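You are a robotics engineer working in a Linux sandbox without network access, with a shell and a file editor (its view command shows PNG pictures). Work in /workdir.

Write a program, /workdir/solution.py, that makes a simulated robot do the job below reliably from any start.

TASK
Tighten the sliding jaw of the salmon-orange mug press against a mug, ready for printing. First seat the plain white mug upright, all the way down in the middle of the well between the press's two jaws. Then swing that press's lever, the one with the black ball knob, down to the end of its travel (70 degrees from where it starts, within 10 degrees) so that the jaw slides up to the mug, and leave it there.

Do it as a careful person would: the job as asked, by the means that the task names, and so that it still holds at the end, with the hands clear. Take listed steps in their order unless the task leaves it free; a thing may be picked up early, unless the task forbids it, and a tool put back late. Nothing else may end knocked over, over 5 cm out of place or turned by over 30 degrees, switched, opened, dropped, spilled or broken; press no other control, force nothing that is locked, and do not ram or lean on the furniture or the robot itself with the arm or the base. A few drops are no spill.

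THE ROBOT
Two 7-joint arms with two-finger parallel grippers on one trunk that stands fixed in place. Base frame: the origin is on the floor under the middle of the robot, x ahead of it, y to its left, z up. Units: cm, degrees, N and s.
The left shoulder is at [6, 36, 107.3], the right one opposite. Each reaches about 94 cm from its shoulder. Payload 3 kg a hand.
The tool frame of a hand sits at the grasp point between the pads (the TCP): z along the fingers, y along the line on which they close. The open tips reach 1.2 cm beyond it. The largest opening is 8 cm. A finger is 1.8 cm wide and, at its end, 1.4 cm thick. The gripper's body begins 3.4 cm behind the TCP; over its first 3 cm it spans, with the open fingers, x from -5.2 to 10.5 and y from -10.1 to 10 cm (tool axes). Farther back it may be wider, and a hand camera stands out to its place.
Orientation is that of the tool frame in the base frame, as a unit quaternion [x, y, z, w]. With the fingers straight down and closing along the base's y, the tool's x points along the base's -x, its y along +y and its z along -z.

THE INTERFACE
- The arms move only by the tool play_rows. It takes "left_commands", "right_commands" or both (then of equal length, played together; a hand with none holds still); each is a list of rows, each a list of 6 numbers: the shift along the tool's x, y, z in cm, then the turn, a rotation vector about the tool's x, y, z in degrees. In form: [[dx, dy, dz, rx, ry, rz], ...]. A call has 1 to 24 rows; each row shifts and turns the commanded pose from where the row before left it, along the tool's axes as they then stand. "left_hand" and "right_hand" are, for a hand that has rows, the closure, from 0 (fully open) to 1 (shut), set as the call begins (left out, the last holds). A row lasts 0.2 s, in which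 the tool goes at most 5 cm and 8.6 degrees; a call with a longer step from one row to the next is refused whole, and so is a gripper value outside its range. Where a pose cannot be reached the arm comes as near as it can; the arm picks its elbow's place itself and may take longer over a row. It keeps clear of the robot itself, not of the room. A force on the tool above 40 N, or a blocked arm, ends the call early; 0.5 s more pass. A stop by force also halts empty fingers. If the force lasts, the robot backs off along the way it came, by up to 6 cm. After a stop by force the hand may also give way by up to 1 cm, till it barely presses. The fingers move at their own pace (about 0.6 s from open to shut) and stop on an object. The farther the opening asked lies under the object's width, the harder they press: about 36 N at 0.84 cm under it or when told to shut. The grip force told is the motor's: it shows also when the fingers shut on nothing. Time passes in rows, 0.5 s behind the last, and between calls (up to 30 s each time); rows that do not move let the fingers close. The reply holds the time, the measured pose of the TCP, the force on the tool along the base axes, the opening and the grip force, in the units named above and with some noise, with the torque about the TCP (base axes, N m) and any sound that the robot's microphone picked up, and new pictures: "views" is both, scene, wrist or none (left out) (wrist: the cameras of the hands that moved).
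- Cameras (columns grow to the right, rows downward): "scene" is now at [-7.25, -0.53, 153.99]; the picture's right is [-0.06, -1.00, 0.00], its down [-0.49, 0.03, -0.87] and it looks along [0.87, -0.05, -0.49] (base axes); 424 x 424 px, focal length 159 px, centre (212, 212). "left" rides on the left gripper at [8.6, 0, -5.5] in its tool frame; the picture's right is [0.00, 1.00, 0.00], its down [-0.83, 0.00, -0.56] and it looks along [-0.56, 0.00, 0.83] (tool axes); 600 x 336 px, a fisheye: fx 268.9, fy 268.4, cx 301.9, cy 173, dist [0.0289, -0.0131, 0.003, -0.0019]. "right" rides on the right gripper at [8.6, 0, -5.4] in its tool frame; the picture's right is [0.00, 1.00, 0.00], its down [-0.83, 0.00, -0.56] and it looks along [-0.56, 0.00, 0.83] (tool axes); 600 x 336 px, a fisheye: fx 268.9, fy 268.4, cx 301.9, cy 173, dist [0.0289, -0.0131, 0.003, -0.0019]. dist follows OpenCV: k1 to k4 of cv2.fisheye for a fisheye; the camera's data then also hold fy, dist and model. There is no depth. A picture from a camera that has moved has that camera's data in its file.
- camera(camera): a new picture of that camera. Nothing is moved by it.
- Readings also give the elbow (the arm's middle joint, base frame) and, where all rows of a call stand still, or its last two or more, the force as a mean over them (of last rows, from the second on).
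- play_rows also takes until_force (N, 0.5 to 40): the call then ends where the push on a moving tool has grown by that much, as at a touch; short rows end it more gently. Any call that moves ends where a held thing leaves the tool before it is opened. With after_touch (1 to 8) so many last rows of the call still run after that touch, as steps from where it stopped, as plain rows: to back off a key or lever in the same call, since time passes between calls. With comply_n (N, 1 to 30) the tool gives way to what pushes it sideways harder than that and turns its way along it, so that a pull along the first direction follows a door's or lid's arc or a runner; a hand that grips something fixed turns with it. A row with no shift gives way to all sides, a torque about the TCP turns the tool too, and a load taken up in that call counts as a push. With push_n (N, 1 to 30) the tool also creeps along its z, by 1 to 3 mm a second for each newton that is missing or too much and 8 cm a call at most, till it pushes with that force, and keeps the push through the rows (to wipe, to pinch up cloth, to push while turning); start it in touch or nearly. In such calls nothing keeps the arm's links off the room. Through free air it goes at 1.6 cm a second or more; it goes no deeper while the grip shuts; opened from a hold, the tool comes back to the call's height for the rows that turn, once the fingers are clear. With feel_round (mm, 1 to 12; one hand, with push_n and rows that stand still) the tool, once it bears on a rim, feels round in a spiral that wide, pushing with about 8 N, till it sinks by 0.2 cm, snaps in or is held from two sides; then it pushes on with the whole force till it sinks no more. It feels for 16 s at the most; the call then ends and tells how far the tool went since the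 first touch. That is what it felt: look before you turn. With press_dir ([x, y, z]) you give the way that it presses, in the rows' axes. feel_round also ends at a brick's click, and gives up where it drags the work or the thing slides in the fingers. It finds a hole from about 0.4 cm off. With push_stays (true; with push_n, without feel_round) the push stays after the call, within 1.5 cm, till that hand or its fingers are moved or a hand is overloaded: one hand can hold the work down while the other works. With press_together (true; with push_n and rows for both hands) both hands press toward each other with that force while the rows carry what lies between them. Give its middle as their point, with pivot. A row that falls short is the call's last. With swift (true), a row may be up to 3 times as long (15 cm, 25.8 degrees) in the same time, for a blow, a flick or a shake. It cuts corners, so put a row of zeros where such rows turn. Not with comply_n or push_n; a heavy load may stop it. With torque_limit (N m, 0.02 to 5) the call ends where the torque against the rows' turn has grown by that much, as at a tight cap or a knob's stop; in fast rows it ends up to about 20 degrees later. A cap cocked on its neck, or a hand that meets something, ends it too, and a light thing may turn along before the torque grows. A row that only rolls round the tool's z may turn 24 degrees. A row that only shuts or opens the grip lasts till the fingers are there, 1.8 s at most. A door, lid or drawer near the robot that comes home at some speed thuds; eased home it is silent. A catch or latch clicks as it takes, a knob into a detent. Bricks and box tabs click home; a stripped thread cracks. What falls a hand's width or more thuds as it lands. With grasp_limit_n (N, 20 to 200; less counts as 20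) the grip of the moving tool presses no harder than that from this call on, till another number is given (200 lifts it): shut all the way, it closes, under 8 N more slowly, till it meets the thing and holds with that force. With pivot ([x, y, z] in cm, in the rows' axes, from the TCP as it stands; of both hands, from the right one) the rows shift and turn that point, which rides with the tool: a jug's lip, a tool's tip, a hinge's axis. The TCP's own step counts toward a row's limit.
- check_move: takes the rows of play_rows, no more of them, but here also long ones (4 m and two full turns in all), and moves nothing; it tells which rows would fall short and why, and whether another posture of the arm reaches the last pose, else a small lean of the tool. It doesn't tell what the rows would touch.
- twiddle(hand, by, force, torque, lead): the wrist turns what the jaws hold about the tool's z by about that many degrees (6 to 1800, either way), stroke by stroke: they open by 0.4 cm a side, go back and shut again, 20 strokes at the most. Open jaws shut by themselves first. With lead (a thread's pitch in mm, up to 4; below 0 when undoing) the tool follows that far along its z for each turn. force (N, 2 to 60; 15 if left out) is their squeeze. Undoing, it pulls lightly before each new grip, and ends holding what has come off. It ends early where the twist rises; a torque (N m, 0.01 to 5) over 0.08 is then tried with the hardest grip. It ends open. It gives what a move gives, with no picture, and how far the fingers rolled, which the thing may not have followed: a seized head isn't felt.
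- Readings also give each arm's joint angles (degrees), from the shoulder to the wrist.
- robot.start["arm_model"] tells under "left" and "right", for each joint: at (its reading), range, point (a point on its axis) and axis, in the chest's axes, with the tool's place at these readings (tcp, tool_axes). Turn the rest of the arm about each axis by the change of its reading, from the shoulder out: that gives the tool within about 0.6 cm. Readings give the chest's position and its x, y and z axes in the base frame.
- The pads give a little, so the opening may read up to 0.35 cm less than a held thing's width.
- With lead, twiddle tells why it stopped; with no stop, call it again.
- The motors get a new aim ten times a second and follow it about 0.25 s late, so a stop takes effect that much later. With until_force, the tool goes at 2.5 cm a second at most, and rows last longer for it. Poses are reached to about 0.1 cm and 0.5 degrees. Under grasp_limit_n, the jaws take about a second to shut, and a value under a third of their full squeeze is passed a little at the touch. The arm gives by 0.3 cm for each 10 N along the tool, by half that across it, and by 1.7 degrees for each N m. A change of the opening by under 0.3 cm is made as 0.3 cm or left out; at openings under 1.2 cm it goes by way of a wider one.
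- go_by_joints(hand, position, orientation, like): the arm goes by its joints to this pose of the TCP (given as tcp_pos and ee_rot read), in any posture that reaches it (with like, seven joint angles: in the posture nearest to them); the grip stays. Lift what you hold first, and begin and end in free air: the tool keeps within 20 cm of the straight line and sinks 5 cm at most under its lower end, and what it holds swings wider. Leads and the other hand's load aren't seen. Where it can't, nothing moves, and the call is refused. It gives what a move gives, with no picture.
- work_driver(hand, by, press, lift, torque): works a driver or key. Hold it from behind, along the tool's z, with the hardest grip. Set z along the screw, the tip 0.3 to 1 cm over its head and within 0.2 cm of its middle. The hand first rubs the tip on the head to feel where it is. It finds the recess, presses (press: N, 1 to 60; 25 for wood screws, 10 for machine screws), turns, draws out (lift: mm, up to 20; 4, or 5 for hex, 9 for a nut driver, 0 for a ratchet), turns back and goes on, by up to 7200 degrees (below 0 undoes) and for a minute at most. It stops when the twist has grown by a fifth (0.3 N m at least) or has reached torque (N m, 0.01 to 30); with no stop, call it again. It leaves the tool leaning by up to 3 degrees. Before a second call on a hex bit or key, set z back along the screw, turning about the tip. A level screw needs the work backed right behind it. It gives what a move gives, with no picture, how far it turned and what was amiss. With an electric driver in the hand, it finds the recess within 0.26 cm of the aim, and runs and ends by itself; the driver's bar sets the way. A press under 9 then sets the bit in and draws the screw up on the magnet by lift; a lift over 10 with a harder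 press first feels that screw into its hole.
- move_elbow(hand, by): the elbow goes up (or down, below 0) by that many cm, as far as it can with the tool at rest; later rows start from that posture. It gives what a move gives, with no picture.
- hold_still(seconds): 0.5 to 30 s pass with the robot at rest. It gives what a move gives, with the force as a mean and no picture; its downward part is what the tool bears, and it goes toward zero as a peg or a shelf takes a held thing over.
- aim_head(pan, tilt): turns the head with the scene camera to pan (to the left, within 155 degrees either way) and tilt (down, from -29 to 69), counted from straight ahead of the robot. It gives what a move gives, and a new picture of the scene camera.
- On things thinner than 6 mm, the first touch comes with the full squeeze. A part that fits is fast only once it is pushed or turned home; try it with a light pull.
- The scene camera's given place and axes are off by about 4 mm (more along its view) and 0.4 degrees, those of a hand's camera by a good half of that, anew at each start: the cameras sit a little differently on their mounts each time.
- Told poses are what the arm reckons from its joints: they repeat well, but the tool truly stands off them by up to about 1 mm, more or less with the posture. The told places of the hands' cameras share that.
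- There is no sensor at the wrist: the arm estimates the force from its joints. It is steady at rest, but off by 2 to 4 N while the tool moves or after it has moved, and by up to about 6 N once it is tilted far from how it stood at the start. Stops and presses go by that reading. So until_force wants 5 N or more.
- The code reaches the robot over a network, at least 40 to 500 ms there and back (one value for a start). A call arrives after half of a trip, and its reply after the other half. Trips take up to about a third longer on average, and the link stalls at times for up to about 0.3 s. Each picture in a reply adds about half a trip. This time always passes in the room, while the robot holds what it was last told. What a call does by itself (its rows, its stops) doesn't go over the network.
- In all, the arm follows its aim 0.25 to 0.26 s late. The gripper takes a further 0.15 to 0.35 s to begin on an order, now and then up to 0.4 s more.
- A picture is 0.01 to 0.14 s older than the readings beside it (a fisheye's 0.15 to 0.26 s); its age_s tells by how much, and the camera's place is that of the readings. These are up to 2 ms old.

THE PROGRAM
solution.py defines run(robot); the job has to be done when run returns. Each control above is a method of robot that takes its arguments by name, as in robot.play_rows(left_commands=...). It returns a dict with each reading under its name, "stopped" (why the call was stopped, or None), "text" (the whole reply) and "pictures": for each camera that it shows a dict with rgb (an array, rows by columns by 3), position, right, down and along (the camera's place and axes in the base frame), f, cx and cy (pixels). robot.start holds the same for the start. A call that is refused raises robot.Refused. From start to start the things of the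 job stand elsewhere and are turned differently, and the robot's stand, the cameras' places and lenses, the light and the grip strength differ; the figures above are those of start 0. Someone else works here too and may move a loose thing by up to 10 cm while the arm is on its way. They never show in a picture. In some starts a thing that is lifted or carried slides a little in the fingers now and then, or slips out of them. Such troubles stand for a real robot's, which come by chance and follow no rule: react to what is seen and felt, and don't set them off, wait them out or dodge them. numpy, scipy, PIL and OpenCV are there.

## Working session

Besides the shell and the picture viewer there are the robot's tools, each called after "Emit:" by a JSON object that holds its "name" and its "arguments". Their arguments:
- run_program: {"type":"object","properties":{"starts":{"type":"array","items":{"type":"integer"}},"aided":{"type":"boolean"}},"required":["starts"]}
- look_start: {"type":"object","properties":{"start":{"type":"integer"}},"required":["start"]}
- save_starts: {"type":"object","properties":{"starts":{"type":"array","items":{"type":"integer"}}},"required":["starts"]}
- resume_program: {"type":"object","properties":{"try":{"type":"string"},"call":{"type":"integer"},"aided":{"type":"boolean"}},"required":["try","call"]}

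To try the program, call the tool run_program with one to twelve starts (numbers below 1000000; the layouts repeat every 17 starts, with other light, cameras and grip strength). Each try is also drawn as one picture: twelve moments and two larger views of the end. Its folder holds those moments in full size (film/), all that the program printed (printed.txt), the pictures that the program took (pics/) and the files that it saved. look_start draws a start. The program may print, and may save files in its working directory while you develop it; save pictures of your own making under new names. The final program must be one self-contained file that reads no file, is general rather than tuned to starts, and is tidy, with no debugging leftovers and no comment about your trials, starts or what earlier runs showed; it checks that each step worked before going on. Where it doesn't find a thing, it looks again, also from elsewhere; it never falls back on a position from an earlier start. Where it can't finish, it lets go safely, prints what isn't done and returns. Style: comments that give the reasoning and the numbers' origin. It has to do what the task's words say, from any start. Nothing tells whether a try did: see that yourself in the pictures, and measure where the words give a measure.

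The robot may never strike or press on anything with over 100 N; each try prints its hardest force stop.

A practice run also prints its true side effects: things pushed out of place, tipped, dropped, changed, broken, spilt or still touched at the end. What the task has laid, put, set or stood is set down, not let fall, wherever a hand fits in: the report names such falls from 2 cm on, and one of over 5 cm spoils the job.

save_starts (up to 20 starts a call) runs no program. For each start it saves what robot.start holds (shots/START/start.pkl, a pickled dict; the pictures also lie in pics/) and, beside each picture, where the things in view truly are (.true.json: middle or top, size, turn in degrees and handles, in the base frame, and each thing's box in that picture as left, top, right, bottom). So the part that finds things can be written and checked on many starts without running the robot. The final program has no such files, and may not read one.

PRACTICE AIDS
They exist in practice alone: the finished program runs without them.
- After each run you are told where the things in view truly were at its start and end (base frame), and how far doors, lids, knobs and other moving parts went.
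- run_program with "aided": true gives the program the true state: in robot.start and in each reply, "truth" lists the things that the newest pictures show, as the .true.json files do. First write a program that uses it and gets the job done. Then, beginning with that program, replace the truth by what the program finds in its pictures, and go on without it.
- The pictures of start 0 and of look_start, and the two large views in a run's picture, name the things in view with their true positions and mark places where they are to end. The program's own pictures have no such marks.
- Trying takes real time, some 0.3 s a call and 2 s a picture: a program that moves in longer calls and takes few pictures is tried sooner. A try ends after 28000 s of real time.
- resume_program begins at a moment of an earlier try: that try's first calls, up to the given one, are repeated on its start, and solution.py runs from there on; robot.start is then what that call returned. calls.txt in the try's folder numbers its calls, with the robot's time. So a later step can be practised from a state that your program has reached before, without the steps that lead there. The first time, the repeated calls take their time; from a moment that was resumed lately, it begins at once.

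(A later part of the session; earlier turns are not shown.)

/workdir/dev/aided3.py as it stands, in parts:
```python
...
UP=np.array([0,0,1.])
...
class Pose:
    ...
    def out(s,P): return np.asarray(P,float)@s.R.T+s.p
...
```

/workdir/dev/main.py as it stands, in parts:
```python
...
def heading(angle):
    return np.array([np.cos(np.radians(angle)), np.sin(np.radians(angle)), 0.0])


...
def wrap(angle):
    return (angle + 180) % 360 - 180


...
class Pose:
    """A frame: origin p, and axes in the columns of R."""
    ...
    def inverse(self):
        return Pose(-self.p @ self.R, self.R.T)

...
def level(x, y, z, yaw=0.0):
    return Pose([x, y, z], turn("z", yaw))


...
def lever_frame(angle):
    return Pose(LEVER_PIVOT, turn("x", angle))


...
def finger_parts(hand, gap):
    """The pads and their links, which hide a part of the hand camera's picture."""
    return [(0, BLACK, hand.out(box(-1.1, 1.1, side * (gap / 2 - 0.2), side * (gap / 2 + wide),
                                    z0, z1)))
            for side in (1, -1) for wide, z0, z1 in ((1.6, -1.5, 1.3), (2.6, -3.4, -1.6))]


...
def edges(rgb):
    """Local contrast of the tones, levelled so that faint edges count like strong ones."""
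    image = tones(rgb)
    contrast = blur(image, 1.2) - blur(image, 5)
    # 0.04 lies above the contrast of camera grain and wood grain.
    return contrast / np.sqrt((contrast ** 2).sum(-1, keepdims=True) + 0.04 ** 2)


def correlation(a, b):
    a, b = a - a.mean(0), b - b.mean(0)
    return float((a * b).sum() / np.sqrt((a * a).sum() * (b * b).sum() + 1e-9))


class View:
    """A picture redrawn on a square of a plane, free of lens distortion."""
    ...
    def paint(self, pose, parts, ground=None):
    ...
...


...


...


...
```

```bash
                pixels = (eye[:2] - rays[:, :2] * eye[2] / rays[:, 2:] + self.half) * self.scale
                hull = cv2.convexHull(np.round(pixels * 16).astype(np.int32))
                cv2.fillConvexPoly(image, hull, colour, cv2.LINE_AA, shift=4)
        return image

    def cover(self, pose, parts, margin):
        """The pixels within a margin of the model."""
        image = self.paint(pose, [(0, 255, part[2]) for part in parts],
                           np.zeros(self.seen.shape, np.uint8))
        return cv2.distanceTransform(np.uint8(image == 0), cv2.DIST_L2, 3) <= margin


def fit(picture, model, trials, backdrop=(), stiffness=0.0):
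    """The parameters x at which model(x) = (pose, parts) matches best, and the correlation.

    A unit of each parameter should move the model by about 1 cm. The search sets out from
    the best of the trials, coarse and then fine; stiffness draws parameters toward zero.
    """
    trials = np.array(trials, float)
    for pixels in (120, 300):
        poses = [model(x) for x in trials]
        points = np.vstack([pose.out(part[2]) for pose, parts in poses for part in parts])
        middle = (points.min(0) + points.max(0)) / 2
        normal = picture["position"] - middle
        facing = Rotation.align_vectors([normal / np.linalg.norm(normal)], [UP])[0].as_matrix()
        half = np.linalg.norm(points - middle, axis=1).max() + 3
        view = View(picture, Pose(middle, facing), half, pixels, backdrop)
        window = view.seen & np.any([view.cover(*pose, 10) for pose in poses], axis=0)
        if window.sum() < pixels:
            return trials[0], 0.0
        shown = edges(view.rgb)[window]

        def mismatch(x):
            return np.sum(stiffness * x * x) - correlation(shown, edges(view.paint(*model(x)))[window])

        start = min(trials, key=mismatch)
        simplex = np.vstack([start, start + np.eye(len(start)) * 2.5 / view.scale])
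        best = minimize(mismatch, start, method="Nelder-Mead",
                        options={"initial_simplex": simplex, "xatol": 0.02, "fatol": 1e-3})
        trials = [best.x]
    return best.x, -best.fun


def peaks(score, apart, count):
    """Column and row of the highest local maxima."""
    score = score.copy()
    for _ in range(count):
        at = cv2.minMaxLoc(score)[3]
        cv2.circle(score, at, apart, -9.0, -1)
        yield at


def search_machine(picture, parts, redness):
    """(correlation, pose) of a machine that is redder (1) or less red (-1) than its bench."""
    wide = View(picture, level(0, 0, WELL_Z), 125, 250)
    tint = redness * tones(wide.rgb)[..., 0]
    tint = (tint - np.median(tint[wide.seen])) * wide.seen
    found = []
    for at in peaks((blur(tint, 4) - blur(tint, 15)) * wide.seen, 10, 10):
        x, y, _ = wide.place(*at)
        view = View(picture, level(x, y, WELL_Z), 30, 120)
        shown = edges(view.rgb) * view.seen[..., None]
        for yaw in range(0, 360, 10):
            # Cropped by 20 pixels a side, the model can slide by 10 cm.
            painted = edges(view.paint(level(x, y, 0, yaw), parts))[20:-20, 20:-20]
            _, score, _, (col, row) = cv2.minMaxLoc(
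                cv2.matchTemplate(shown, painted, cv2.TM_CCOEFF_NORMED))
            found.append((score, *view.place(col + 40, row + 40)[:2], yaw))
    score, x, y, yaw = max(found)
    return score, level(x, y, 0, yaw)


def fit_machine(picture, guess, parts):
    """(correlation, pose); the height is left free, for it shows the camera's own error."""
    def model(x):
        return guess @ level(*x[:3], 5 * x[3]), parts

    x, score = fit(picture, model, [np.zeros(4)])
    return score, model(x)[0]


def fit_standing_mug(picture, guess, backdrop, turns=(0,)):
    """(correlation, pose) of the mug near a guess, its handle tried at these turns."""
    def model(x):
        return guess @ level(x[0], x[1], 0, 10 * x[2]), MUG

    x, score = fit(picture, model, [(0, 0, angle / 10) for angle in turns], backdrop)
    return score, model(x)[0]


def search_mug(picture, backdrop):
    """(correlation, pose) of the mug upright on the bench."""
    # On the plane of its rim the mouth is the same ring wherever the mug stands.
    x, y, _ = picture["position"]
    view = View(picture, level(x, y, BENCH_Z + MUG_HEIGHT), 36, 360)
    ring = edges(view.paint(level(x, y, BENCH_Z), MUG_MOUTH))[155:-155, 155:-155]
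    match = cv2.matchTemplate(edges(view.rgb) * view.seen[..., None], ring, cv2.TM_CCORR)
    guesses = [Pose(view.place(col + 25, row + 25) - MUG_HEIGHT * UP)
               for col, row in peaks(match, 15, 4)]
    return max((fit_standing_mug(picture, guess, backdrop, range(0, 360, 10)) for guess in guesses),
               key=lambda found: found[0])


def fit_held_mug(picture, hand, grip, backdrop):
    """(correlation, slide, swing) of the mug in the fingers, against the grip as it was taken."""
    # The pads leave the mug free to slide along its axis and swing about the closing line.
    # The last two parameters only take up what is left of the camera's error.
    def model(x):
        mug = hand @ Pose([x[2], x[3], 0]) @ slipped(grip, x[0], 7 * x[1]).inverse()
        return mug, MUG_SIDE + MUG_MOUTH

    trials = itertools.product(np.arange(-0.5, 2.6, 0.5), np.arange(-2, 2.1, 0.5), [0], [0])
    x, score = fit(picture, model, list(trials), backdrop, np.array([0, 0, 0.1, 0.1]))
    return score, x[0], 7 * x[1]


def fit_seated_mug(picture, press):
    """(correlation, pose in the press's frame) of the mug in the well, where its side is hidden."""
    def model(x):
        return press @ level(WELL[0] + x[0], x[1], WELL_Z + x[2], 10 * x[3]), MUG_HANDLE[:2] + MUG_MOUTH

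    trials = itertools.product((-0.8, 0), [0], (0, 1.5), (9, -9))
    x, score = fit(picture, model, list(trials), [(press, PRESS)])
    return score, press.inverse() @ model(x)[0]


def fit_lever(picture, press):
    """(correlation, angle) of the lever."""
    x, score = fit(picture, lambda x: (press, lever_parts(5 * x[0])),
                   [[angle / 5] for angle in range(0, LEVER_TRAVEL + 1, 2)],
                   [(press, press_parts(LEVER_LEAST))])
    return score, 5 * x[0]


# ---------------------------------------------------------------- arm

class Arm:
    """One arm, with its hand's pose and opening as last read."""

    def __init__(self, robot, side):
        self.robot, self.side = robot, side
        model = robot.start["arm_model"][side]
        self.shoulder = np.add(robot.start["chest position"], model["point"][0])
        low, high = model["range"][6]
        self.twist_middle = np.sign(model["axis"][6][2]) * (low + high) / 2
        self.twist_range = (high - low) / 2
        self.camera_error = np.zeros(3)    # true less told place of the camera, in tool axes
        self.read(robot.start)

    def read(self, reply):
        self.pose = Pose(reply[self.side + "_tcp_pos"],
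                         Rotation.from_quat(reply[self.side + "_ee_rot"]).as_matrix())
        self.gap = reply[self.side + "_finger_gap"]
        self.stopped = reply.get("stopped")

    def twist(self, hand):
        """The last joint's angle from the middle of its range, with the fingers about downward."""
        return wrap(hand.yaw - 180 - bearing(hand.p - self.shoulder) - self.twist_middle)

    def spare_reach(self, hand):
        """How much farther the arm could stretch."""
        # From the arm's model: the wrist lies 20.7 cm behind the TCP and 8.8 cm off the
        # tool's axis, and comes at most 71.9 cm from the shoulder.
        axis = hand.R[:, 2]
        flange = hand.p - 20.7 * axis - self.shoulder
        along = flange @ axis
        return 71.9 - np.hypot(np.linalg.norm(flange - along * axis) - 8.8, along)

    def within_reach(self, hand):
        """The pose, drawn level toward the shoulder until the arm gets there with ease."""
        inward = -heading(bearing(hand.p - self.shoulder))
        poses = [Pose(hand.p + by * inward, hand.R) for by in np.arange(0, 30, 0.5)]
        return next((pose for pose in poses if self.spare_reach(pose) > 1.5), poses[-1])

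    def rows(self, start, end, step, about):
        """Rows that take the tool's point `about` along a straight line."""
        # The turn about the vertical goes the way round that the last joint allows.
        swing = (self.twist(end) - self.twist(start)
                 + wrap(bearing(end.p - self.shoulder) - bearing(start.p - self.shoulder)))
        lean = Rotation.from_matrix((turn("z", swing) @ start.R).T @ end.R).as_rotvec()
        a, b = start.out(about), end.out(about)
        # 7 degrees a row stays under the limit of 8.6.
        count = int(max(np.linalg.norm(b - a) / step,
                        (abs(swing) + np.degrees(np.linalg.norm(lean))) / 7)) + 1
        rows, last = [], start
        for t in np.arange(1, count + 1) / count:
            axes = turn("z", swing * t) @ start.R @ Rotation.from_rotvec(lean * t).as_matrix()
            pose = Pose(a + (b - a) * t - axes @ about, axes)
            change = last.inverse() @ pose
            rows.append([*change.p.tolist(),
                         *Rotation.from_matrix(change.R).as_rotvec(degrees=True).tolist()])
            last = pose
        return rows

    def play(self, rows, **options):
        self.read(self.robot.play_rows(**{self.side + "_commands": rows}, **options))

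    def go(self, *poses, step=4.0, about=np.zeros(3), **options):
        """Move through the poses, `step` cm a row; tells whether the hand got to the last."""
        rows = [row for start, end in zip((self.pose, *poses), poses)
                for row in self.rows(start, end, step, about)]
        for first in range(0, len(rows), 24):
            self.play(rows[first:first + 24], **options)
            if self.stopped:
                return False
        error = self.pose.inverse() @ poses[-1]
        return np.linalg.norm(error.p) < 0.8 and error.angle < 3

    def move(self, *poses, **options):
        """As go, for a move that has to arrive."""
        if not self.go(*poses, **options):
            raise Setback(self.stopped or "the arm fell short of its aim")

    def set_gap(self, gap):
        # 1.2 s and the call's closing 0.5 s cover the gripper's delay and travel.
        self.play([[0.0] * 6] * 6, **{self.side + "_hand": 1 - gap / 8})

    def look(self):
        # A picture is up to 0.26 s older than its readings, so the hand rests first.
        self.read(self.robot.hold_still(seconds=0.5))
        picture = self.robot.camera(camera=self.side)["pictures"][self.side]
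        return {**picture, "position": picture["position"] + self.pose.R @ self.camera_error,
                "fingers": finger_parts(self.pose, self.gap)}


# ---------------------------------------------------------------- choice of grip

def pinch(azimuth, side, lean):
    """The hand in the mug's frame, on its wall; the rim stays 1.3 cm short of the hand's body."""
    depth = 2.1 - abs(lean) / 40
    return Pose((MUG_RADIUS - MUG_WALL / 2) * heading(azimuth) + (MUG_HEIGHT - depth) * UP,
                turn("z", azimuth - 90 * side) @ DOWN @ turn("y", lean))


def slipped(grip, slide, swing):
    """The grip after the mug has slid down its axis and swung about the closing line."""
    return Pose([0, 0, slide]) @ grip @ Pose(R=turn("y", -swing))


def penalty(margin):
    """Nothing for a margin of 1 or more, rising below that, and infinite when it is used up."""
    return np.where(margin < 0.15, np.inf, np.maximum(0, 1 - margin) ** 2)


def way_to_spot(mug):
    """Places that lead from the mug, sideways out of any corner, to the turning spot."""
    u, v, _ = mug.p
    return [(u, v), (np.clip(u, *LANE), v), SPOT]


class Planner:
    """Chooses the pinch. All poses are in the press's frame.

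    In the well both the handle and the outer finger must lie in a gap between the jaws.
    Where no such pinch can be taken, the mug is first turned and set down on the spot.
    """

    STYLES = list(itertools.product((1, -1), (0, 12, -12, 24, -24)))    # side and lean
    AZIMUTHS = np.arange(0, 360, 5)

    def __init__(self, arm, press, obstacles):
        self.arm, self.press, self.obstacles = arm, press, obstacles
        self.at_spot = self.table([SPOT], BENCH_Z, HOVER, np.vstack([BODY, FINGERS]))
        # The finger clears the jaws within 21 degrees of a line that leans 9 toward the open jaw.
        off_gap = np.abs(np.abs(wrap(self.AZIMUTHS)) - 81)
        self.at_well = (self.table([WELL], WELL_Z, HIGH_Z - WELL_Z, BODY)
                        + self.table([GATE], HIGH_Z, 0, BODY) / 2 + penalty((21 - off_gap) / 12))

    def strain(self, hand):
        """Cost of a pose near the arm's full stretch, its last joint's stop or its shoulder."""
        arm, hand = self.arm, self.press @ hand
        wrist = hand.out([0, 0, -20.7]) - arm.shoulder
        return penalty(np.array([arm.spare_reach(hand) / 1.5,
                                 (arm.twist_range - abs(arm.twist(hand))) / 25,
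                                 (np.hypot(*wrist[:2]) - 20) / 10])).sum()

    def crowding(self, points):
        """Cost of points within 2 cm of an obstacle."""
        gaps = []
        for pose, columns in self.obstacles:
            x, y, z = pose.into(points).T[:, :, None]
            x0, x1, y0, y1, top = columns.T
            beside = np.hypot(x - np.clip(x, x0, x1), y - np.clip(y, y0, y1))
            gaps.append(np.maximum(beside, z - top).min())
        return 2 * penalty(min(gaps) / 2)

    def table(self, way, z, rise, points):
        """Cost by style and azimuth of a pinch at the way's start, and of following it."""
        places = np.vstack([np.linspace(a, b, 5) for a, b in zip(way, way[1:])] or way)
        shifts = np.c_[np.unique(places, axis=0) - way[0], np.zeros(len(np.unique(places, axis=0)))]
        cost = np.zeros((len(self.STYLES), len(self.AZIMUTHS)))
        for i, j in np.ndindex(cost.shape):
            side, lean = self.STYLES[i]
            hand = level(*way[0], z) @ pinch(self.AZIMUTHS[j], side, lean)
            # A leaning pinch holds the mug less firmly against swinging.
            cost[i, j] = abs(lean) / 200 + max(
                self.strain(Pose(hand.p + shift + rise * UP, hand.R)) for shift in shifts[[0, -1]])
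            if np.isfinite(cost[i, j]):
                cost[i, j] += self.crowding(np.vstack(hand.out(points) + shifts[:, None]))
        return cost

    def beside_handle(self, handle):
        # Finger and handle touch at 25 degrees apart.
        return penalty((np.abs(wrap(self.AZIMUTHS - handle)) - 25) / 20)

    def to_well(self, at_mug, handle):
        """(cost, style, azimuth at the mug, azimuth in the well) of the best single carry."""
        turned = handle + self.AZIMUTHS[None, :] - self.AZIMUTHS[:, None]
        # The handle clears the jaws within 19 degrees of the gap's middle.
        off_gap = np.abs(np.abs(wrap(turned)) - 90)
        cost = ((at_mug + self.beside_handle(handle))[:, :, None] + self.at_well[:, None, :]
                + np.where(off_gap > 10, np.inf, (off_gap / 20) ** 2))
        i, j, k = np.unravel_index(cost.argmin(), cost.shape)
        return cost[i, j, k], self.STYLES[i], self.AZIMUTHS[j], self.AZIMUTHS[k]

    def plan(self, mug):
        """(grip, the mug's yaw after turning it, whether this grip goes on to the well)."""
        handle = mug.yaw
        at_mug = self.table(way_to_spot(mug), BENCH_Z, HOVER, np.vstack([BODY, FINGERS]))
        plans = [(*self.to_well(at_mug, handle), True)]
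        for steps, by in list(enumerate(self.AZIMUTHS))[::2]:
            cost = at_mug + self.beside_handle(handle) + np.roll(self.at_spot, -steps, axis=1)
            i, j = np.unravel_index(cost.argmin(), cost.shape)
            # A second grip is worth about as much as a third of one margin left.
            total = (cost[i, j] + self.to_well(self.at_spot, handle + by)[0]
                     + 0.45 + abs(wrap(by)) / 2000)
            plans.append((total, self.STYLES[i], self.AZIMUTHS[j], self.AZIMUTHS[j] + by, False))
        cost, style, before, after, direct = min(plans, key=lambda plan: plan[0])
        if not np.isfinite(cost):
            raise Unfinished("the hand has no room or reach for the mug")
        return pinch(before - handle, *style), handle + after - before, direct


# ---------------------------------------------------------------- the job

class Job:
    """The steps. Poses of the mug and the hand are in the press's frame, unless said."""

    def __init__(self, robot):
        self.robot = robot
        self.arms = [Arm(robot, "left"), Arm(robot, "right")]
        self.arm = self.press = self.planner = None
        self.backdrop = []
        self.grip = None    # the hand in the mug's frame, while the mug is held

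    @property
    def hand(self):
        return self.press.inverse() @ self.arm.pose

    @property
    def held_mug(self):
        return self.hand @ self.grip.inverse()

    def move(self, *poses, **options):
        self.arm.move(*[self.press @ pose for pose in poses], **options)

    def overhead(self, u, v, yaw=-90):
        """Base-frame pose for looking down at a place; at yaw -90 the camera is to the front."""
        return self.arm.within_reach(self.press @ level(u, v, LOOK_Z, yaw) @ Pose(R=DOWN))

    def look_from(self, pose):
        """Rise, go over to the base-frame pose and take a picture."""
        arm = self.arm
        if arm.pose.p[2] < pose.p[2] - 1:
            arm.move(arm.within_reach(arm.pose.raised(pose.p[2] - arm.pose.p[2])))
        arm.move(pose)
        return arm.look()

    # -- finding things

    def search_pictures(self):
        """Pictures to look for the press in: those at hand, then a sweep of each arm."""
        yield self.robot.start["pictures"].values()
        gaze = self.robot.start["pictures"]["scene"]["along"]
        for arm in sorted(self.arms, key=lambda arm: -arm.shoulder[1] * gaze[1]):
            angles = np.sign(arm.shoulder[1]) * np.arange(0, 136, 45)
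            stations = [level(*(arm.shoulder + 35 * heading(angle))[:2], SWEEP_Z, angle + 180)
                        @ Pose(R=DOWN) for angle in angles]
            for station in stations:
                arm.move(station)
                yield arm.look(), self.robot.camera(camera="scene")["pictures"]["scene"]
            arm.move(*stations[::-1])

    def find_press(self):
        for pictures in self.search_pictures():
            score, self.press = max((search_machine(picture, PRESS, 1) for picture in pictures),
                                    key=lambda found: found[0])
            if score > 0.45:
                break
        else:
            raise Unfinished("the mug press is nowhere to be seen")
        # The work lies at the lever's end of the press; the other hand gets out of the way.
        work = self.press.out([*LEVER_PIVOT[:2], 0]) / 2 + self.press.out([*SPOT, 0]) / 2
        self.arm, idle = sorted(self.arms, key=lambda arm: np.linalg.norm(arm.shoulder - work))
        idle.move(level(*(idle.shoulder + [32, 0, 25]), 180) @ Pose(R=DOWN))

    def measure_press(self):
        """Fit the press from two opposite sides, which shows and cancels the camera's error."""
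        arm = self.arm
        pairs = [[self.overhead(1, 0, yaw), self.overhead(1, 0, yaw + 180)]
                 for yaw in sorted(range(-180, 0, 10), key=lambda yaw: abs(yaw + 90))]
        pair = next(pair for pair in pairs
                    if all(abs(arm.twist(pose)) < arm.twist_range - 10 for pose in pair))
        for _ in range(3):
            scores, fits, axes = [], [], []
            for pose in pair[::-1]:
                picture = self.look_from(pose)
                score, press = fit_machine(picture, search_machine(picture, PRESS, 1)[1], PRESS)
                scores.append(score)
                fits.append(press)
                axes.append(arm.pose.R)
            middle = (fits[0].p + fits[1].p) / 2 * [1, 1, 0]
            error = np.mean([(middle - press.p) @ R for press, R in zip(fits, axes)], axis=0)
            # The mount is off by some 0.3 cm; five times that means a false fit.
            if min(scores) > 0.4 and np.linalg.norm(error) < 1.5:
                self.press = level(*middle, bearing(fits[0].R[:, 0] + fits[1].R[:, 0]))
                arm.camera_error = arm.camera_error + error
                return
            pair = [pose.raised(-2) for pose in pair]
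        raise Unfinished("the press could not be measured")

    def survey(self):
        """Look for the neighbouring press, and plan round it."""
        self.backdrop = [(self.press, PRESS)]
        obstacles = [(Pose(), PRESS_COLUMNS)]
        for v in (-4, 4):
            picture = self.look_from(self.overhead(LANE[0], v))
            guess = search_machine(picture, NEIGHBOUR, -1)[1]
            score, neighbour = fit_machine(picture, guess, NEIGHBOUR)
            if score > 0.3:
                neighbour = neighbour.raised(-neighbour.p[2])
                self.backdrop.append((neighbour, NEIGHBOUR))
                obstacles.append((self.press.inverse() @ neighbour, NEIGHBOUR_COLUMNS))
                break
        self.planner = Planner(self.arm, self.press, obstacles)

    def mug_from(self, u, v):
        """The mug as seen from over this place, or None."""
        score, mug = search_mug(self.look_from(self.overhead(u, v - 4)), self.backdrop)
        return self.press.inverse() @ mug if score > 0.4 else None

    def find_mug(self, v):
        """Look along the lane, first at this v, and then over the press and beyond it."""
        for u, v in [(LANE[0], v), (LANE[0], -10), (LANE[0], 10), (0, 0), (-15, 0)]:
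            mug = self.mug_from(u, v)
            if mug is not None and abs(mug.p[1] - v) > 5:
                # Off the middle of the picture the handle may be cut off or hidden.
                mug = self.mug_from(u, mug.p[1])
            if mug is not None:
                return mug
        raise Unfinished("no mug is to be seen standing upright on the bench")

    # -- handling the mug

    def carry(self, *poses, **options):
        """Move the held mug through the poses; tells whether it got to the last."""
        arrived = self.arm.go(*[self.press @ pose @ self.grip for pose in poses],
                              about=self.grip.inverse().p, **options)
        # The wall holds the fingers about 0.4 cm apart.
        if self.arm.gap < 0.15:
            self.grip = None
            raise Setback("the mug slipped out of the fingers")
        return arrived

    def bring(self, *poses, **options):
        """As carry, for a move that has to arrive."""
        if not self.carry(*poses, **options):
            raise Setback(self.arm.stopped or "the mug fell short of its aim")

    def pick(self, mug, grip):
        """Take the mug; returns where it stood."""
        arm = self.arm
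        way = [(level(u, v, BENCH_Z + HOVER, mug.yaw) @ grip) for u, v in way_to_spot(mug)[::-1]]
        # The hand turns over the spot, where it has room, and comes along the planned way.
        above_spot = Pose([*way[0].p[:2], self.hand.p[2]], self.hand.R)
        arm.move(arm.within_reach(self.press @ above_spot))
        self.move(Pose(self.hand.p, way[0].R), *way, **{arm.side + "_hand": 1 - 3 / 8})
        score, seen = fit_standing_mug(arm.look(), self.press @ mug, self.backdrop)
        seen = self.press.into(seen.p)
        if score < 0.3 or np.linalg.norm(seen - mug.p) > 1:
            raise Setback("the mug is no longer where it was")
        mug = Pose(seen, mug.R)
        self.move((mug @ grip).raised(5), mug @ grip, step=1.5, until_force=10)
        arm.set_gap(0)
        if not 0.15 < arm.gap < 1:
            raise Setback("the fingers did not close on the mug's wall")
        self.grip = grip
        return mug

    def check_grip(self, grip):
        """See how the mug hangs now; returns its slide and swing since it was taken."""
        score, slide, swing = fit_held_mug(self.arm.look(), self.arm.pose, grip, self.backdrop)
        if score < 0.25:
            raise Setback("the mug cannot be made out in the fingers")
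        self.grip = slipped(grip, slide, swing)
        return slide, swing

    def lower(self, u, v, floor):
        """Lower the mug until it is felt to stand; tells whether that is on the floor."""
        yaw = self.held_mug.yaw
        if self.held_mug.p[2] > floor + 3:
            self.carry(level(*self.held_mug.p[:2], floor + 2.5, yaw), step=1, until_force=8)
        for _ in range(2):    # a first stop may be the force reading's drift
            height = self.held_mug.p[2]
            self.carry(level(u, v, height, yaw), level(u, v, floor - 1.2, yaw),
                       step=0.25, until_force=6)
            if self.held_mug.p[2] < floor + 1.2:
                return True
        return False

    def release(self):
        """Open just enough to stay inside the gap between the jaws, and draw the fingers out."""
        self.arm.set_gap(2)
        self.grip = None
        self.move(self.hand.raised(HOVER - 1), step=2)

    def insert(self, grip, yaw):
        """From the turning spot to the floor of the well."""
        self.bring(level(*SPOT, HIGH_Z, yaw), level(*GATE, HIGH_Z, yaw), step=2)
        for _ in range(2):
            self.bring(level(*WELL, HIGH_Z, yaw), step=2, until_force=10)
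            self.check_grip(grip)
            hand = level(*WELL, WELL_Z, yaw) @ self.grip
            if not np.isfinite(self.planner.crowding(hand.out(BODY))):
                raise Setback("the mug hangs too far askew for the well")
            self.bring(level(*WELL, HIGH_Z - 1, yaw), step=1, until_force=10)
            # It is set down halfway between the middle of the open jaws and that of the well.
            if self.lower(WELL[0] / 2, 0, WELL_Z):
                return
        raise Setback("the mug does not go down between the jaws")

    def put_down(self):
        """Stand the held mug on the bench: where it is if that is low, else on the spot."""
        mug = self.held_mug
        if mug.p[2] > LOW_Z + 1:
            way = [mug.p[:2], *([GATE] if mug.p[0] < GATE[0] else []), SPOT]
            self.carry(level(*way[0], HIGH_Z + 1, mug.yaw), step=1)
            self.bring(*[level(*place, HIGH_Z + 1, mug.yaw) for place in way[1:]], step=2,
                       until_force=12)
        if not self.lower(*self.held_mug.p[:2], BENCH_Z):
            raise Setback("the mug does not come down on the bench")
        self.release()

    def empty_hand(self):
        """After a setback: leave the mug standing, if it is still held, and free the fingers."""
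        for _ in range(3):
            try:
                return self.put_down() if self.grip else self.release()
            except Setback as why:
                print("While freeing the hand:", why)
        raise Unfinished("the hand could not be freed")

    def is_seated(self):
        score, mug = fit_seated_mug(self.look_from(self.overhead(0, -3)), self.press)
        # With its rim at this height between the jaws, the mug stands upright on the floor.
        return (score > 0.3 and np.hypot(*(mug.p[:2] - WELL)) < 1.5
                and abs(mug.p[2] - WELL_Z) < 1)

    def seat_mug(self):
        v = 0
        for _ in range(8):
            mug = self.find_mug(v)
            grip, yaw, direct = self.planner.plan(mug)
            try:
                mug = self.pick(mug, grip)
                self.bring(Pose([*mug.p[:2], LOW_Z], mug.R), step=0.7)
                self.bring(*[level(u, v, LOW_Z, mug.yaw) for u, v in way_to_spot(mug)],
                           level(*SPOT, LOW_Z, yaw), step=1.5)
                slide, swing = self.check_grip(grip)
                # A mug that has slid or swung is taken afresh before it is carried high.
                if direct and slide < 0.7 and abs(swing) < 5:
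                    self.insert(grip, yaw)
                    self.release()
                else:
                    self.put_down()
            except Setback as why:
                print("Setback:", why)
                self.empty_hand()
            u, v, _ = self.hand.p
            if u < GATE[0] + MUG_RADIUS and self.is_seated():
                return
        raise Unfinished("the mug could not be brought into the well")

    # -- the lever

    def lever_angle(self):
        score, angle = fit_lever(self.look_from(self.overhead(LEVER_PIVOT[0], -12)), self.press)
        if score < 0.3:
            raise Setback("the lever cannot be made out")
        return angle

    def swing_lever(self, angle):
        """Take the ball at this angle and swing it down until it goes no farther."""
        arm = self.arm

        def on_ball(at):
            return Pose(lever_frame(at).out(LEVER_LENGTH * UP), axes)

        # The fingers close along the lever's axis, so the ball can turn between them.
        for lean in (0, 10, 20, 30):
            axes = turn("z", -90) @ DOWN @ turn("y", -lean)
            ready = on_ball(angle) @ Pose([0, 0, -5])
            if arm.spare_reach(self.press @ ready) > 1.5:
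                break
        self.move(ready, **{arm.side + "_hand": 0.2})
        self.move(on_ball(angle), step=1.5, until_force=10)
        arm.set_gap(0)
        if not 2.6 < arm.gap < 3.6:    # the ball is 3.2 cm thick
            raise Setback("the fingers did not close on the lever's ball")
        # It is at its end when one more push, aimed past the stop, gains nothing.
        for _ in range(5):
            before = angle
            arc = np.r_[np.arange(angle + 4, 52, 4), np.arange(max(angle, 51) + 1, LEVER_TRAVEL + 6)]
            arm.go(*[self.press @ on_ball(at) for at in arc], until_force=15)
            _, v, z = self.hand.p - LEVER_PIVOT
            angle = min(bearing([z, -v]), LEVER_TRAVEL)
            if angle < before + 1:
                break

    def clamp(self):
        angle = 0
        for _ in range(3):
            try:
                self.swing_lever(angle)
            except Setback as why:
                print("Setback:", why)
            self.arm.set_gap(6.5)
            self.move(self.hand.raised(5))
            angle = self.lever_angle()
            # The picture tells the angle to about 1 degree.
            if angle > LEVER_LEAST - 1:
                return angle
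        raise Unfinished(f"the lever stops at {angle:.0f} degrees")


def run(robot):
    job = Job(robot)
    undone = "the mug is not seated and the lever is not swung"
    try:
        job.find_press()
        job.measure_press()
        job.survey()
        job.seat_mug()
        undone = "the mug is seated, but the jaw is not tight"
        angle = job.clamp()
        undone = "the lever is down, but the mug is not seen seated in the well"
        if not job.is_seated():
            raise Unfinished("it has moved")
        print(f"Done: the mug is seated and clamped, the lever down by {angle:.0f} degrees.")
    except (Setback, Unfinished, robot.Refused) as why:
        print(f"Not done: {undone} ({why}).")
E
cat > t12.py <<'E'
from dev.main import *
import pickle,json,time,sys
for k in list(range(0,34,1)):
    s=pickle.load(open(f'shots/{k}/start.pkl','rb')); T={}
    for cam in('scene','left','right'):
        for t in json.load(open(f'shots/{k}/pics/000_{cam}.true.json'))['things']: T[t['name']]=t
    w=T.get('mug press well',{'top':[1,73,94],'yaw':0}); P=level(*w['top'][:2],0,w['yaw']); o=[]
    t0=time.time()
    for cam in('scene','left','right'):
        c,F=search_machine(s['pictures'][cam],PRESS,1); d=P.inverse()@F
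        o.append('%.2f %s'%(c,'ok ' if np.hypot(*d.p[:2])<3.5 and abs(d.yaw)<11 else 'BAD'))
    print('%2d'%k,' | '.join(o),'%.1f'%(time.time()-t0),end='   ' if k%2==0 else '\n')
E
python t12.py
```

```text
 0 0.66 ok  | 0.60 ok  | 0.59 ok  3.3    1 0.67 ok  | 0.58 ok  | 0.61 ok  3.3
 2 0.62 ok  | 0.64 ok  | 0.51 ok  3.3    3 0.62 ok  | 0.49 ok  | 0.54 ok  3.2
 4 0.64 ok  | 0.57 ok  | 0.54 ok  3.2    5 0.64 ok  | 0.63 ok  | 0.51 ok  3.3
 6 0.67 ok  | 0.61 ok  | 0.62 ok  3.2    7 0.47 ok  | 0.56 ok  | 0.49 ok  3.2
 8 0.62 ok  | 0.60 ok  | 0.49 ok  3.2    9 0.56 ok  | 0.59 ok  | 0.47 ok  3.3
10 0.61 ok  | 0.53 ok  | 0.57 ok  3.3   11 0.60 ok  | 0.49 ok  | 0.55 ok  3.3
12 0.64 ok  | 0.59 ok  | 0.45 ok  3.4   13 0.27 BAD | 0.21 BAD | 0.21 BAD 3.4
14 0.67 ok  | 0.53 ok  | 0.62 ok  3.4   15 0.67 ok  | 0.61 ok  | 0.62 ok  3.3
16 0.60 ok  | 0.61 ok  | 0.49 ok  3.2   17 0.67 ok  | 0.62 ok  | 0.62 ok  2.9
18 0.66 ok  | 0.62 ok  | 0.56 ok  3.1   19 0.62 ok  | 0.59 ok  | 0.50 ok  3.2
20 0.61 ok  | 0.57 ok  | 0.58 ok  3.1   21 0.65 ok  | 0.58 ok  | 0.57 ok  3.2
22 0.63 ok  | 0.66 ok  | 0.54 ok  3.3   23 0.69 ok  | 0.58 ok  | 0.64 ok  3.2
24 0.60 ok  | 0.58 ok  | 0.50 ok  3.3   25 0.60 ok  | 0.44 ok  | 0.56 ok  3.3
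26 0.56 ok  | 0.59 ok  | 0.50 ok  3.0   27 0.60 ok  | 0.51 ok  | 0.58 ok  2.9
28 0.60 ok  | 0.51 ok  | 0.55 ok  3.3   29 0.64 ok  | 0.54 ok  | 0.62 ok  3.3
30 0.26 BAD | 0.24 BAD | 0.21 BAD 3.3   31 0.64 ok  | 0.56 ok  | 0.59 ok  3.4
32 0.66 ok  | 0.56 ok  | 0.64 ok  3.3   33 0.60 ok  | 0.55 ok  | 0.50 ok  3.3
```

```bash
cd /workdir; cat > dev/data3.py <<'E'
import pickle, glob, numpy as np
from dev.main import *
def shots(*pats):
    X=pickle.load(open('dev/cal.pkl','rb'))[0]
    for f in [f for pat in pats for f in sorted(glob.glob(pat+'/shots.pkl'))]:
        for s in pickle.load(open(f,'rb')):
            s['run']=f.split('/')[1]; s['P']=level(*s['press'][0][:2],0,s['press'][1]); T={t['name']:t for t in s['truth']}; s['T']=T
            if 'blank mug' in T:
                m=T['blank mug']; c=np.array(m['centre'])-1.85*heading(m['yaw']); s['M']=level(c[0],c[1],m['foot_top_z'][0],m['yaw'])
            s['hand']=Pose(s['p'],s['R']); s['pic']['fingers']=finger_parts(s['hand'],s['gap']); s['told']=s['pic']['position'].copy()
            if s['run'] in X: s['pic']['position']=s['pic']['position']+s['R']@X[s['run']][:3]
            s['B']=[(s['P'],PRESS),(s['P']@level(46,2,0),NEIGHBOUR)]
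            yield s
E
cat > t13.py <<'E'
from dev.data3 import *
import time,collections
np.set_printoptions(suppress=True,precision=2,linewidth=200)
R=collections.defaultdict(list)
for s in shots('runs/012_*','runs/010_*'):
    tag,pic,P=s['tag'],s['pic'],s['P']; t=time.time()
    if tag in('v1','v2'):
        c0,g=search_machine(pic,PRESS,1); c,F=fit_machine(pic,g,PRESS); d=P.inverse()@F; R['press'].append([c0,c,*d.p,d.yaw,time.time()-t])
    if tag=='over':
        c0,g=search_machine(pic,NEIGHBOUR,-1); c,F=fit_machine(pic,g,NEIGHBOUR); d=P.inverse()@F; R['foil'].append([c0,c,*d.p,d.yaw,time.time()-t])
    if tag in('over','left'):
        t=time.time(); c,F=search_mug(pic,s['B']); d=s['M'].inverse()@F; R['mug'].append([c,*d.p[:2],d.yaw,time.time()-t])
    if tag=='pre': M0=s['M']
    if tag in('down','shut'): G=M0.inverse()@s['hand']
    if tag in('lift','turned','above'):
        c,sl,sw=fit_held_mug(pic,s['hand'],G,s['B']); g=s['hand']@slipped(G,sl,sw).inverse()
        m=s['T']['blank mug']; mid=np.array(m['centre'])-1.85*heading(m['yaw']); d=s['R'].T@(g.out([0,0,4.75])-mid)
        R['held'].append([c,*d,abs(sw)-m['tilt'],time.time()-t])
    if tag=='end' and s['run']!='012_start19':
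        c,F=fit_seated_mug(pic,P); d=P.inverse()@s['M']; R['seated'].append([c,*(F.p-d.p),wrap(F.yaw-d.yaw),time.time()-t])
        t=time.time(); c,F=search_mug(pic,s['B']); R['nomug'].append([c])
    if tag=='v2' or (tag=='end' and s['run']=='012_start19'):
        c,F=fit_seated_mug(pic,P); R['empty'].append([c])
    if tag=='let':
        c,a=fit_lever(pic,P); R['lever'].append([c,a-s['T']['mug press clamp lever']['now'],time.time()-t])
for k,v in R.items():
    v=np.array(v); print(k,len(v),'\n  min',v.min(0),'\n  med',np.median(v,0),'\n  max',v.max(0))
pickle.dump(dict(R),open('dev/R.pkl','wb'))
E
python t13.py
```

```text
press 16 
  min [ 0.39  0.54 -0.19 -0.22  0.18 -0.88  1.52] 
  med [ 0.47  0.59  0.02 -0.07  0.25  0.1   1.7 ] 
  max [0.55 0.64 0.24 0.26 0.42 1.01 1.98]
empty 9 
  min [0.07] 
  med [0.32] 
  max [0.38]
foil 14 
  min [   0.2     0.11 -115.1     2.28   -0.34 -179.46    1.48] 
  med [ 0.47  0.48 46.15  2.46 -0.1  -0.35  1.59] 
  max [  0.55   0.53  46.45  34.9    0.38 179.42   2.08]
mug 19 
  min [ 0.6  -0.17 -0.13 -1.57  1.77] 
  med [ 0.67  0.04 -0.    0.11  2.2 ] 
  max [0.75 0.17 0.26 1.03 2.94]
held 52 
  min [ 0.32 -0.13 -0.17 -0.43 -0.89  0.42] 
  med [ 0.56  0.01  0.11 -0.02  0.23  0.54] 
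  max [0.7  0.24 0.22 0.15 1.85 0.85]
lever 14 
  min [0.58 1.12 0.12] 
  med [0.73 1.6  0.13] 
  max [0.78 2.87 0.17]
seated 13 
  min [   0.33   -0.11   -0.8    -0.07 -169.65    0.39] 
  med [ 0.44  0.04 -0.1  -0.01 -0.92  0.63] 
  max [ 0.62  0.57 -0.02  0.82  0.43  1.04]
nomug 13 
  min [0.13] 
  med [0.15] 
  max [0.29]
```

```bash
cd /workdir; cat > t14.py <<'E'
from dev.data3 import *
import dev.main as M
np.set_printoptions(suppress=True,precision=2,linewidth=200)
print(np.array(pickle.load(open('dev/R.pkl','rb'))['foil']))
S=list(shots('runs/012_*','runs/010_*'))
def prep(s,half=21,mid=(1,0,98),px=300):
    c=s['P'].out(mid); n=s['pic']['position']-c; F=Rotation.align_vectors([n/np.linalg.norm(n)],[UP])[0].as_matrix()
    v=View(s['pic'],Pose(c,F),half,px); w=v.seen&v.cover(s['P'],PRESS,10); return s,v,w,edges(v.rgb)[w]
V=[prep(s) for s in S if s['tag'] in('v1','v2')]
def parts(D):
    jaw=1.55
    p=[(0, RED, box(-8.6, -7.4, -11, -8, 89.6, 91)),(0, GREEN, box(8, 10, -9.2, -8, 90, 92, 0.4)),(1, SALMON, box(1-D['u'],1+D['u'], -D['v'], D['v'], 88, 94, D['b'])),
       (1.5, BLACK, box(3.2, 9.1, 5, 7, 94, 94)),(2, SALMON, box(D['p0'], -5.1, -3.3, 3.3, 94, 102, 0.3)),(2, SALMON, box(jaw + 5, jaw + D['s1'], -2.9, 2.9, 94, 102, 0.3)),(2, BLACK, box(9.8, D['h1'], -D['hv'], D['hv'], 94, D['ht'], 0.2))]
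    for (side, u), k in itertools.product(((-1, 0), (1, jaw)), range(-2, 2)):
        p.append((2, RUBBER, np.array([side * r * heading(D['a'] * j) + [u, 0, z] for r, j, z in itertools.product((D['ri'], D['ro']), (k, k + 1), (94, D['top']))])))
    L=lever_frame(0)
    return p+[(3, STEEL, L.out(box(-D['w'], D['w'], -D['w'], D['w'], 0.6, 12))),(4, BLACK, L.out(D['r'] * SPHERE + D['L'] * UP))]
D=dict(u=11.9,v=8.35,b=.8,p0=-7.3,s1=7,h1=12.2,hv=1.8,ht=97,a=30.5,ri=4.45,ro=4.9,top=102.4,w=.45,r=1.6,L=12.)
tot=lambda D:(lambda p:np.mean([correlation(e,edges(v.paint(s['P'],p))[w]) for s,v,w,e in V]))(parts(D))
best=tot(D); print(best)
for it in range(2):
    for k in D:
        st=.5 if k=='a' else .05 if k in('u','v','ri','ro','w','r') else .1
        for sg in(1,-1):
            ok=False
            while True:
                E=dict(D); E[k]=round(E[k]+sg*st,2); t=tot(E)
                if t>best: best,D,ok=t,E,True
                else: break
            if ok: break
    print(round(best,3),D,flush=True)
for L in(12,12.3,12.6):
    M.LEVER_LENGTH=L
    for tag in('let','end'):
        r=np.array([(lambda c,a:(c,a-s['T']['mug press clamp lever']['now']))(*fit_lever(s['pic'],s['P'])) for s in S if s['tag']==tag]); print(L,tag,r.mean(0),r.std(0))
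E
python t14.py
```

```text
[[   0.47    0.48   46.29    2.33   -0.08   -0.87    1.48]
 [   0.44    0.48   46.16    2.34   -0.15    0.07    1.59]
 [   0.46    0.47   46.04    2.57   -0.11   -0.31    1.71]
 [   0.48    0.47   46.45    2.52    0.13   -0.5     1.58]
 [   0.48    0.51   46.06    2.43   -0.19   -0.38    1.55]
 [   0.48    0.48   46.12    2.36   -0.08   -0.25    1.56]
 [   0.54    0.41   46.3     5.92    0.02  179.42    1.56]
 [   0.55    0.42   46.2     6.23   -0.34 -179.46    1.92]
 [   0.46    0.46   46.14    2.28    0.1    -0.27    2.08]
 [   0.52    0.53   46.36    2.48   -0.33   -0.46    1.88]
 [   0.44    0.48   46.08    2.56   -0.18   -0.72    1.87]
 [   0.5     0.47   46.07    2.3    -0.11   -0.31    1.75]
 [   0.2     0.11 -115.1    34.9     0.38   31.88    1.55]
 [   0.44    0.48   46.18    2.35   -0.04   -0.78    1.49]]
0.5519368555396795
0.612 {'u': 11.8, 'v': 8.5, 'b': 0.9, 'p0': -7.3, 's1': 6.9, 'h1': 12.2, 'hv': 1.9, 'ht': 96.8, 'a': 31.0, 'ri': 4.45, 'ro': 5.2, 'top': 101.9, 'w': 0.25, 'r': 1.6, 'L': 12.4}
0.628 {'u': 11.85, 'v': 8.55, 'b': 1.0, 'p0': -7.3, 's1': 6.9, 'h1': 12.2, 'hv': 1.9, 'ht': 96.7, 'a': 31.0, 'ri': 4.4, 'ro': 5.35, 'top': 101.6, 'w': 0.25, 'r': 1.5, 'L': 12.5}
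12 let [0.71 1.66] [0.05 0.39]
12 end [0.68 2.53] [0.12 1.03]
12.3 let [0.69 0.67] [0.05 0.3 ]
12.3 end [0.7  1.01] [0.07 0.54]
12.6 let [ 0.65 -0.26] [0.03 0.23]
12.6 end [ 0.67 -0.43] [0.07 0.41]
```

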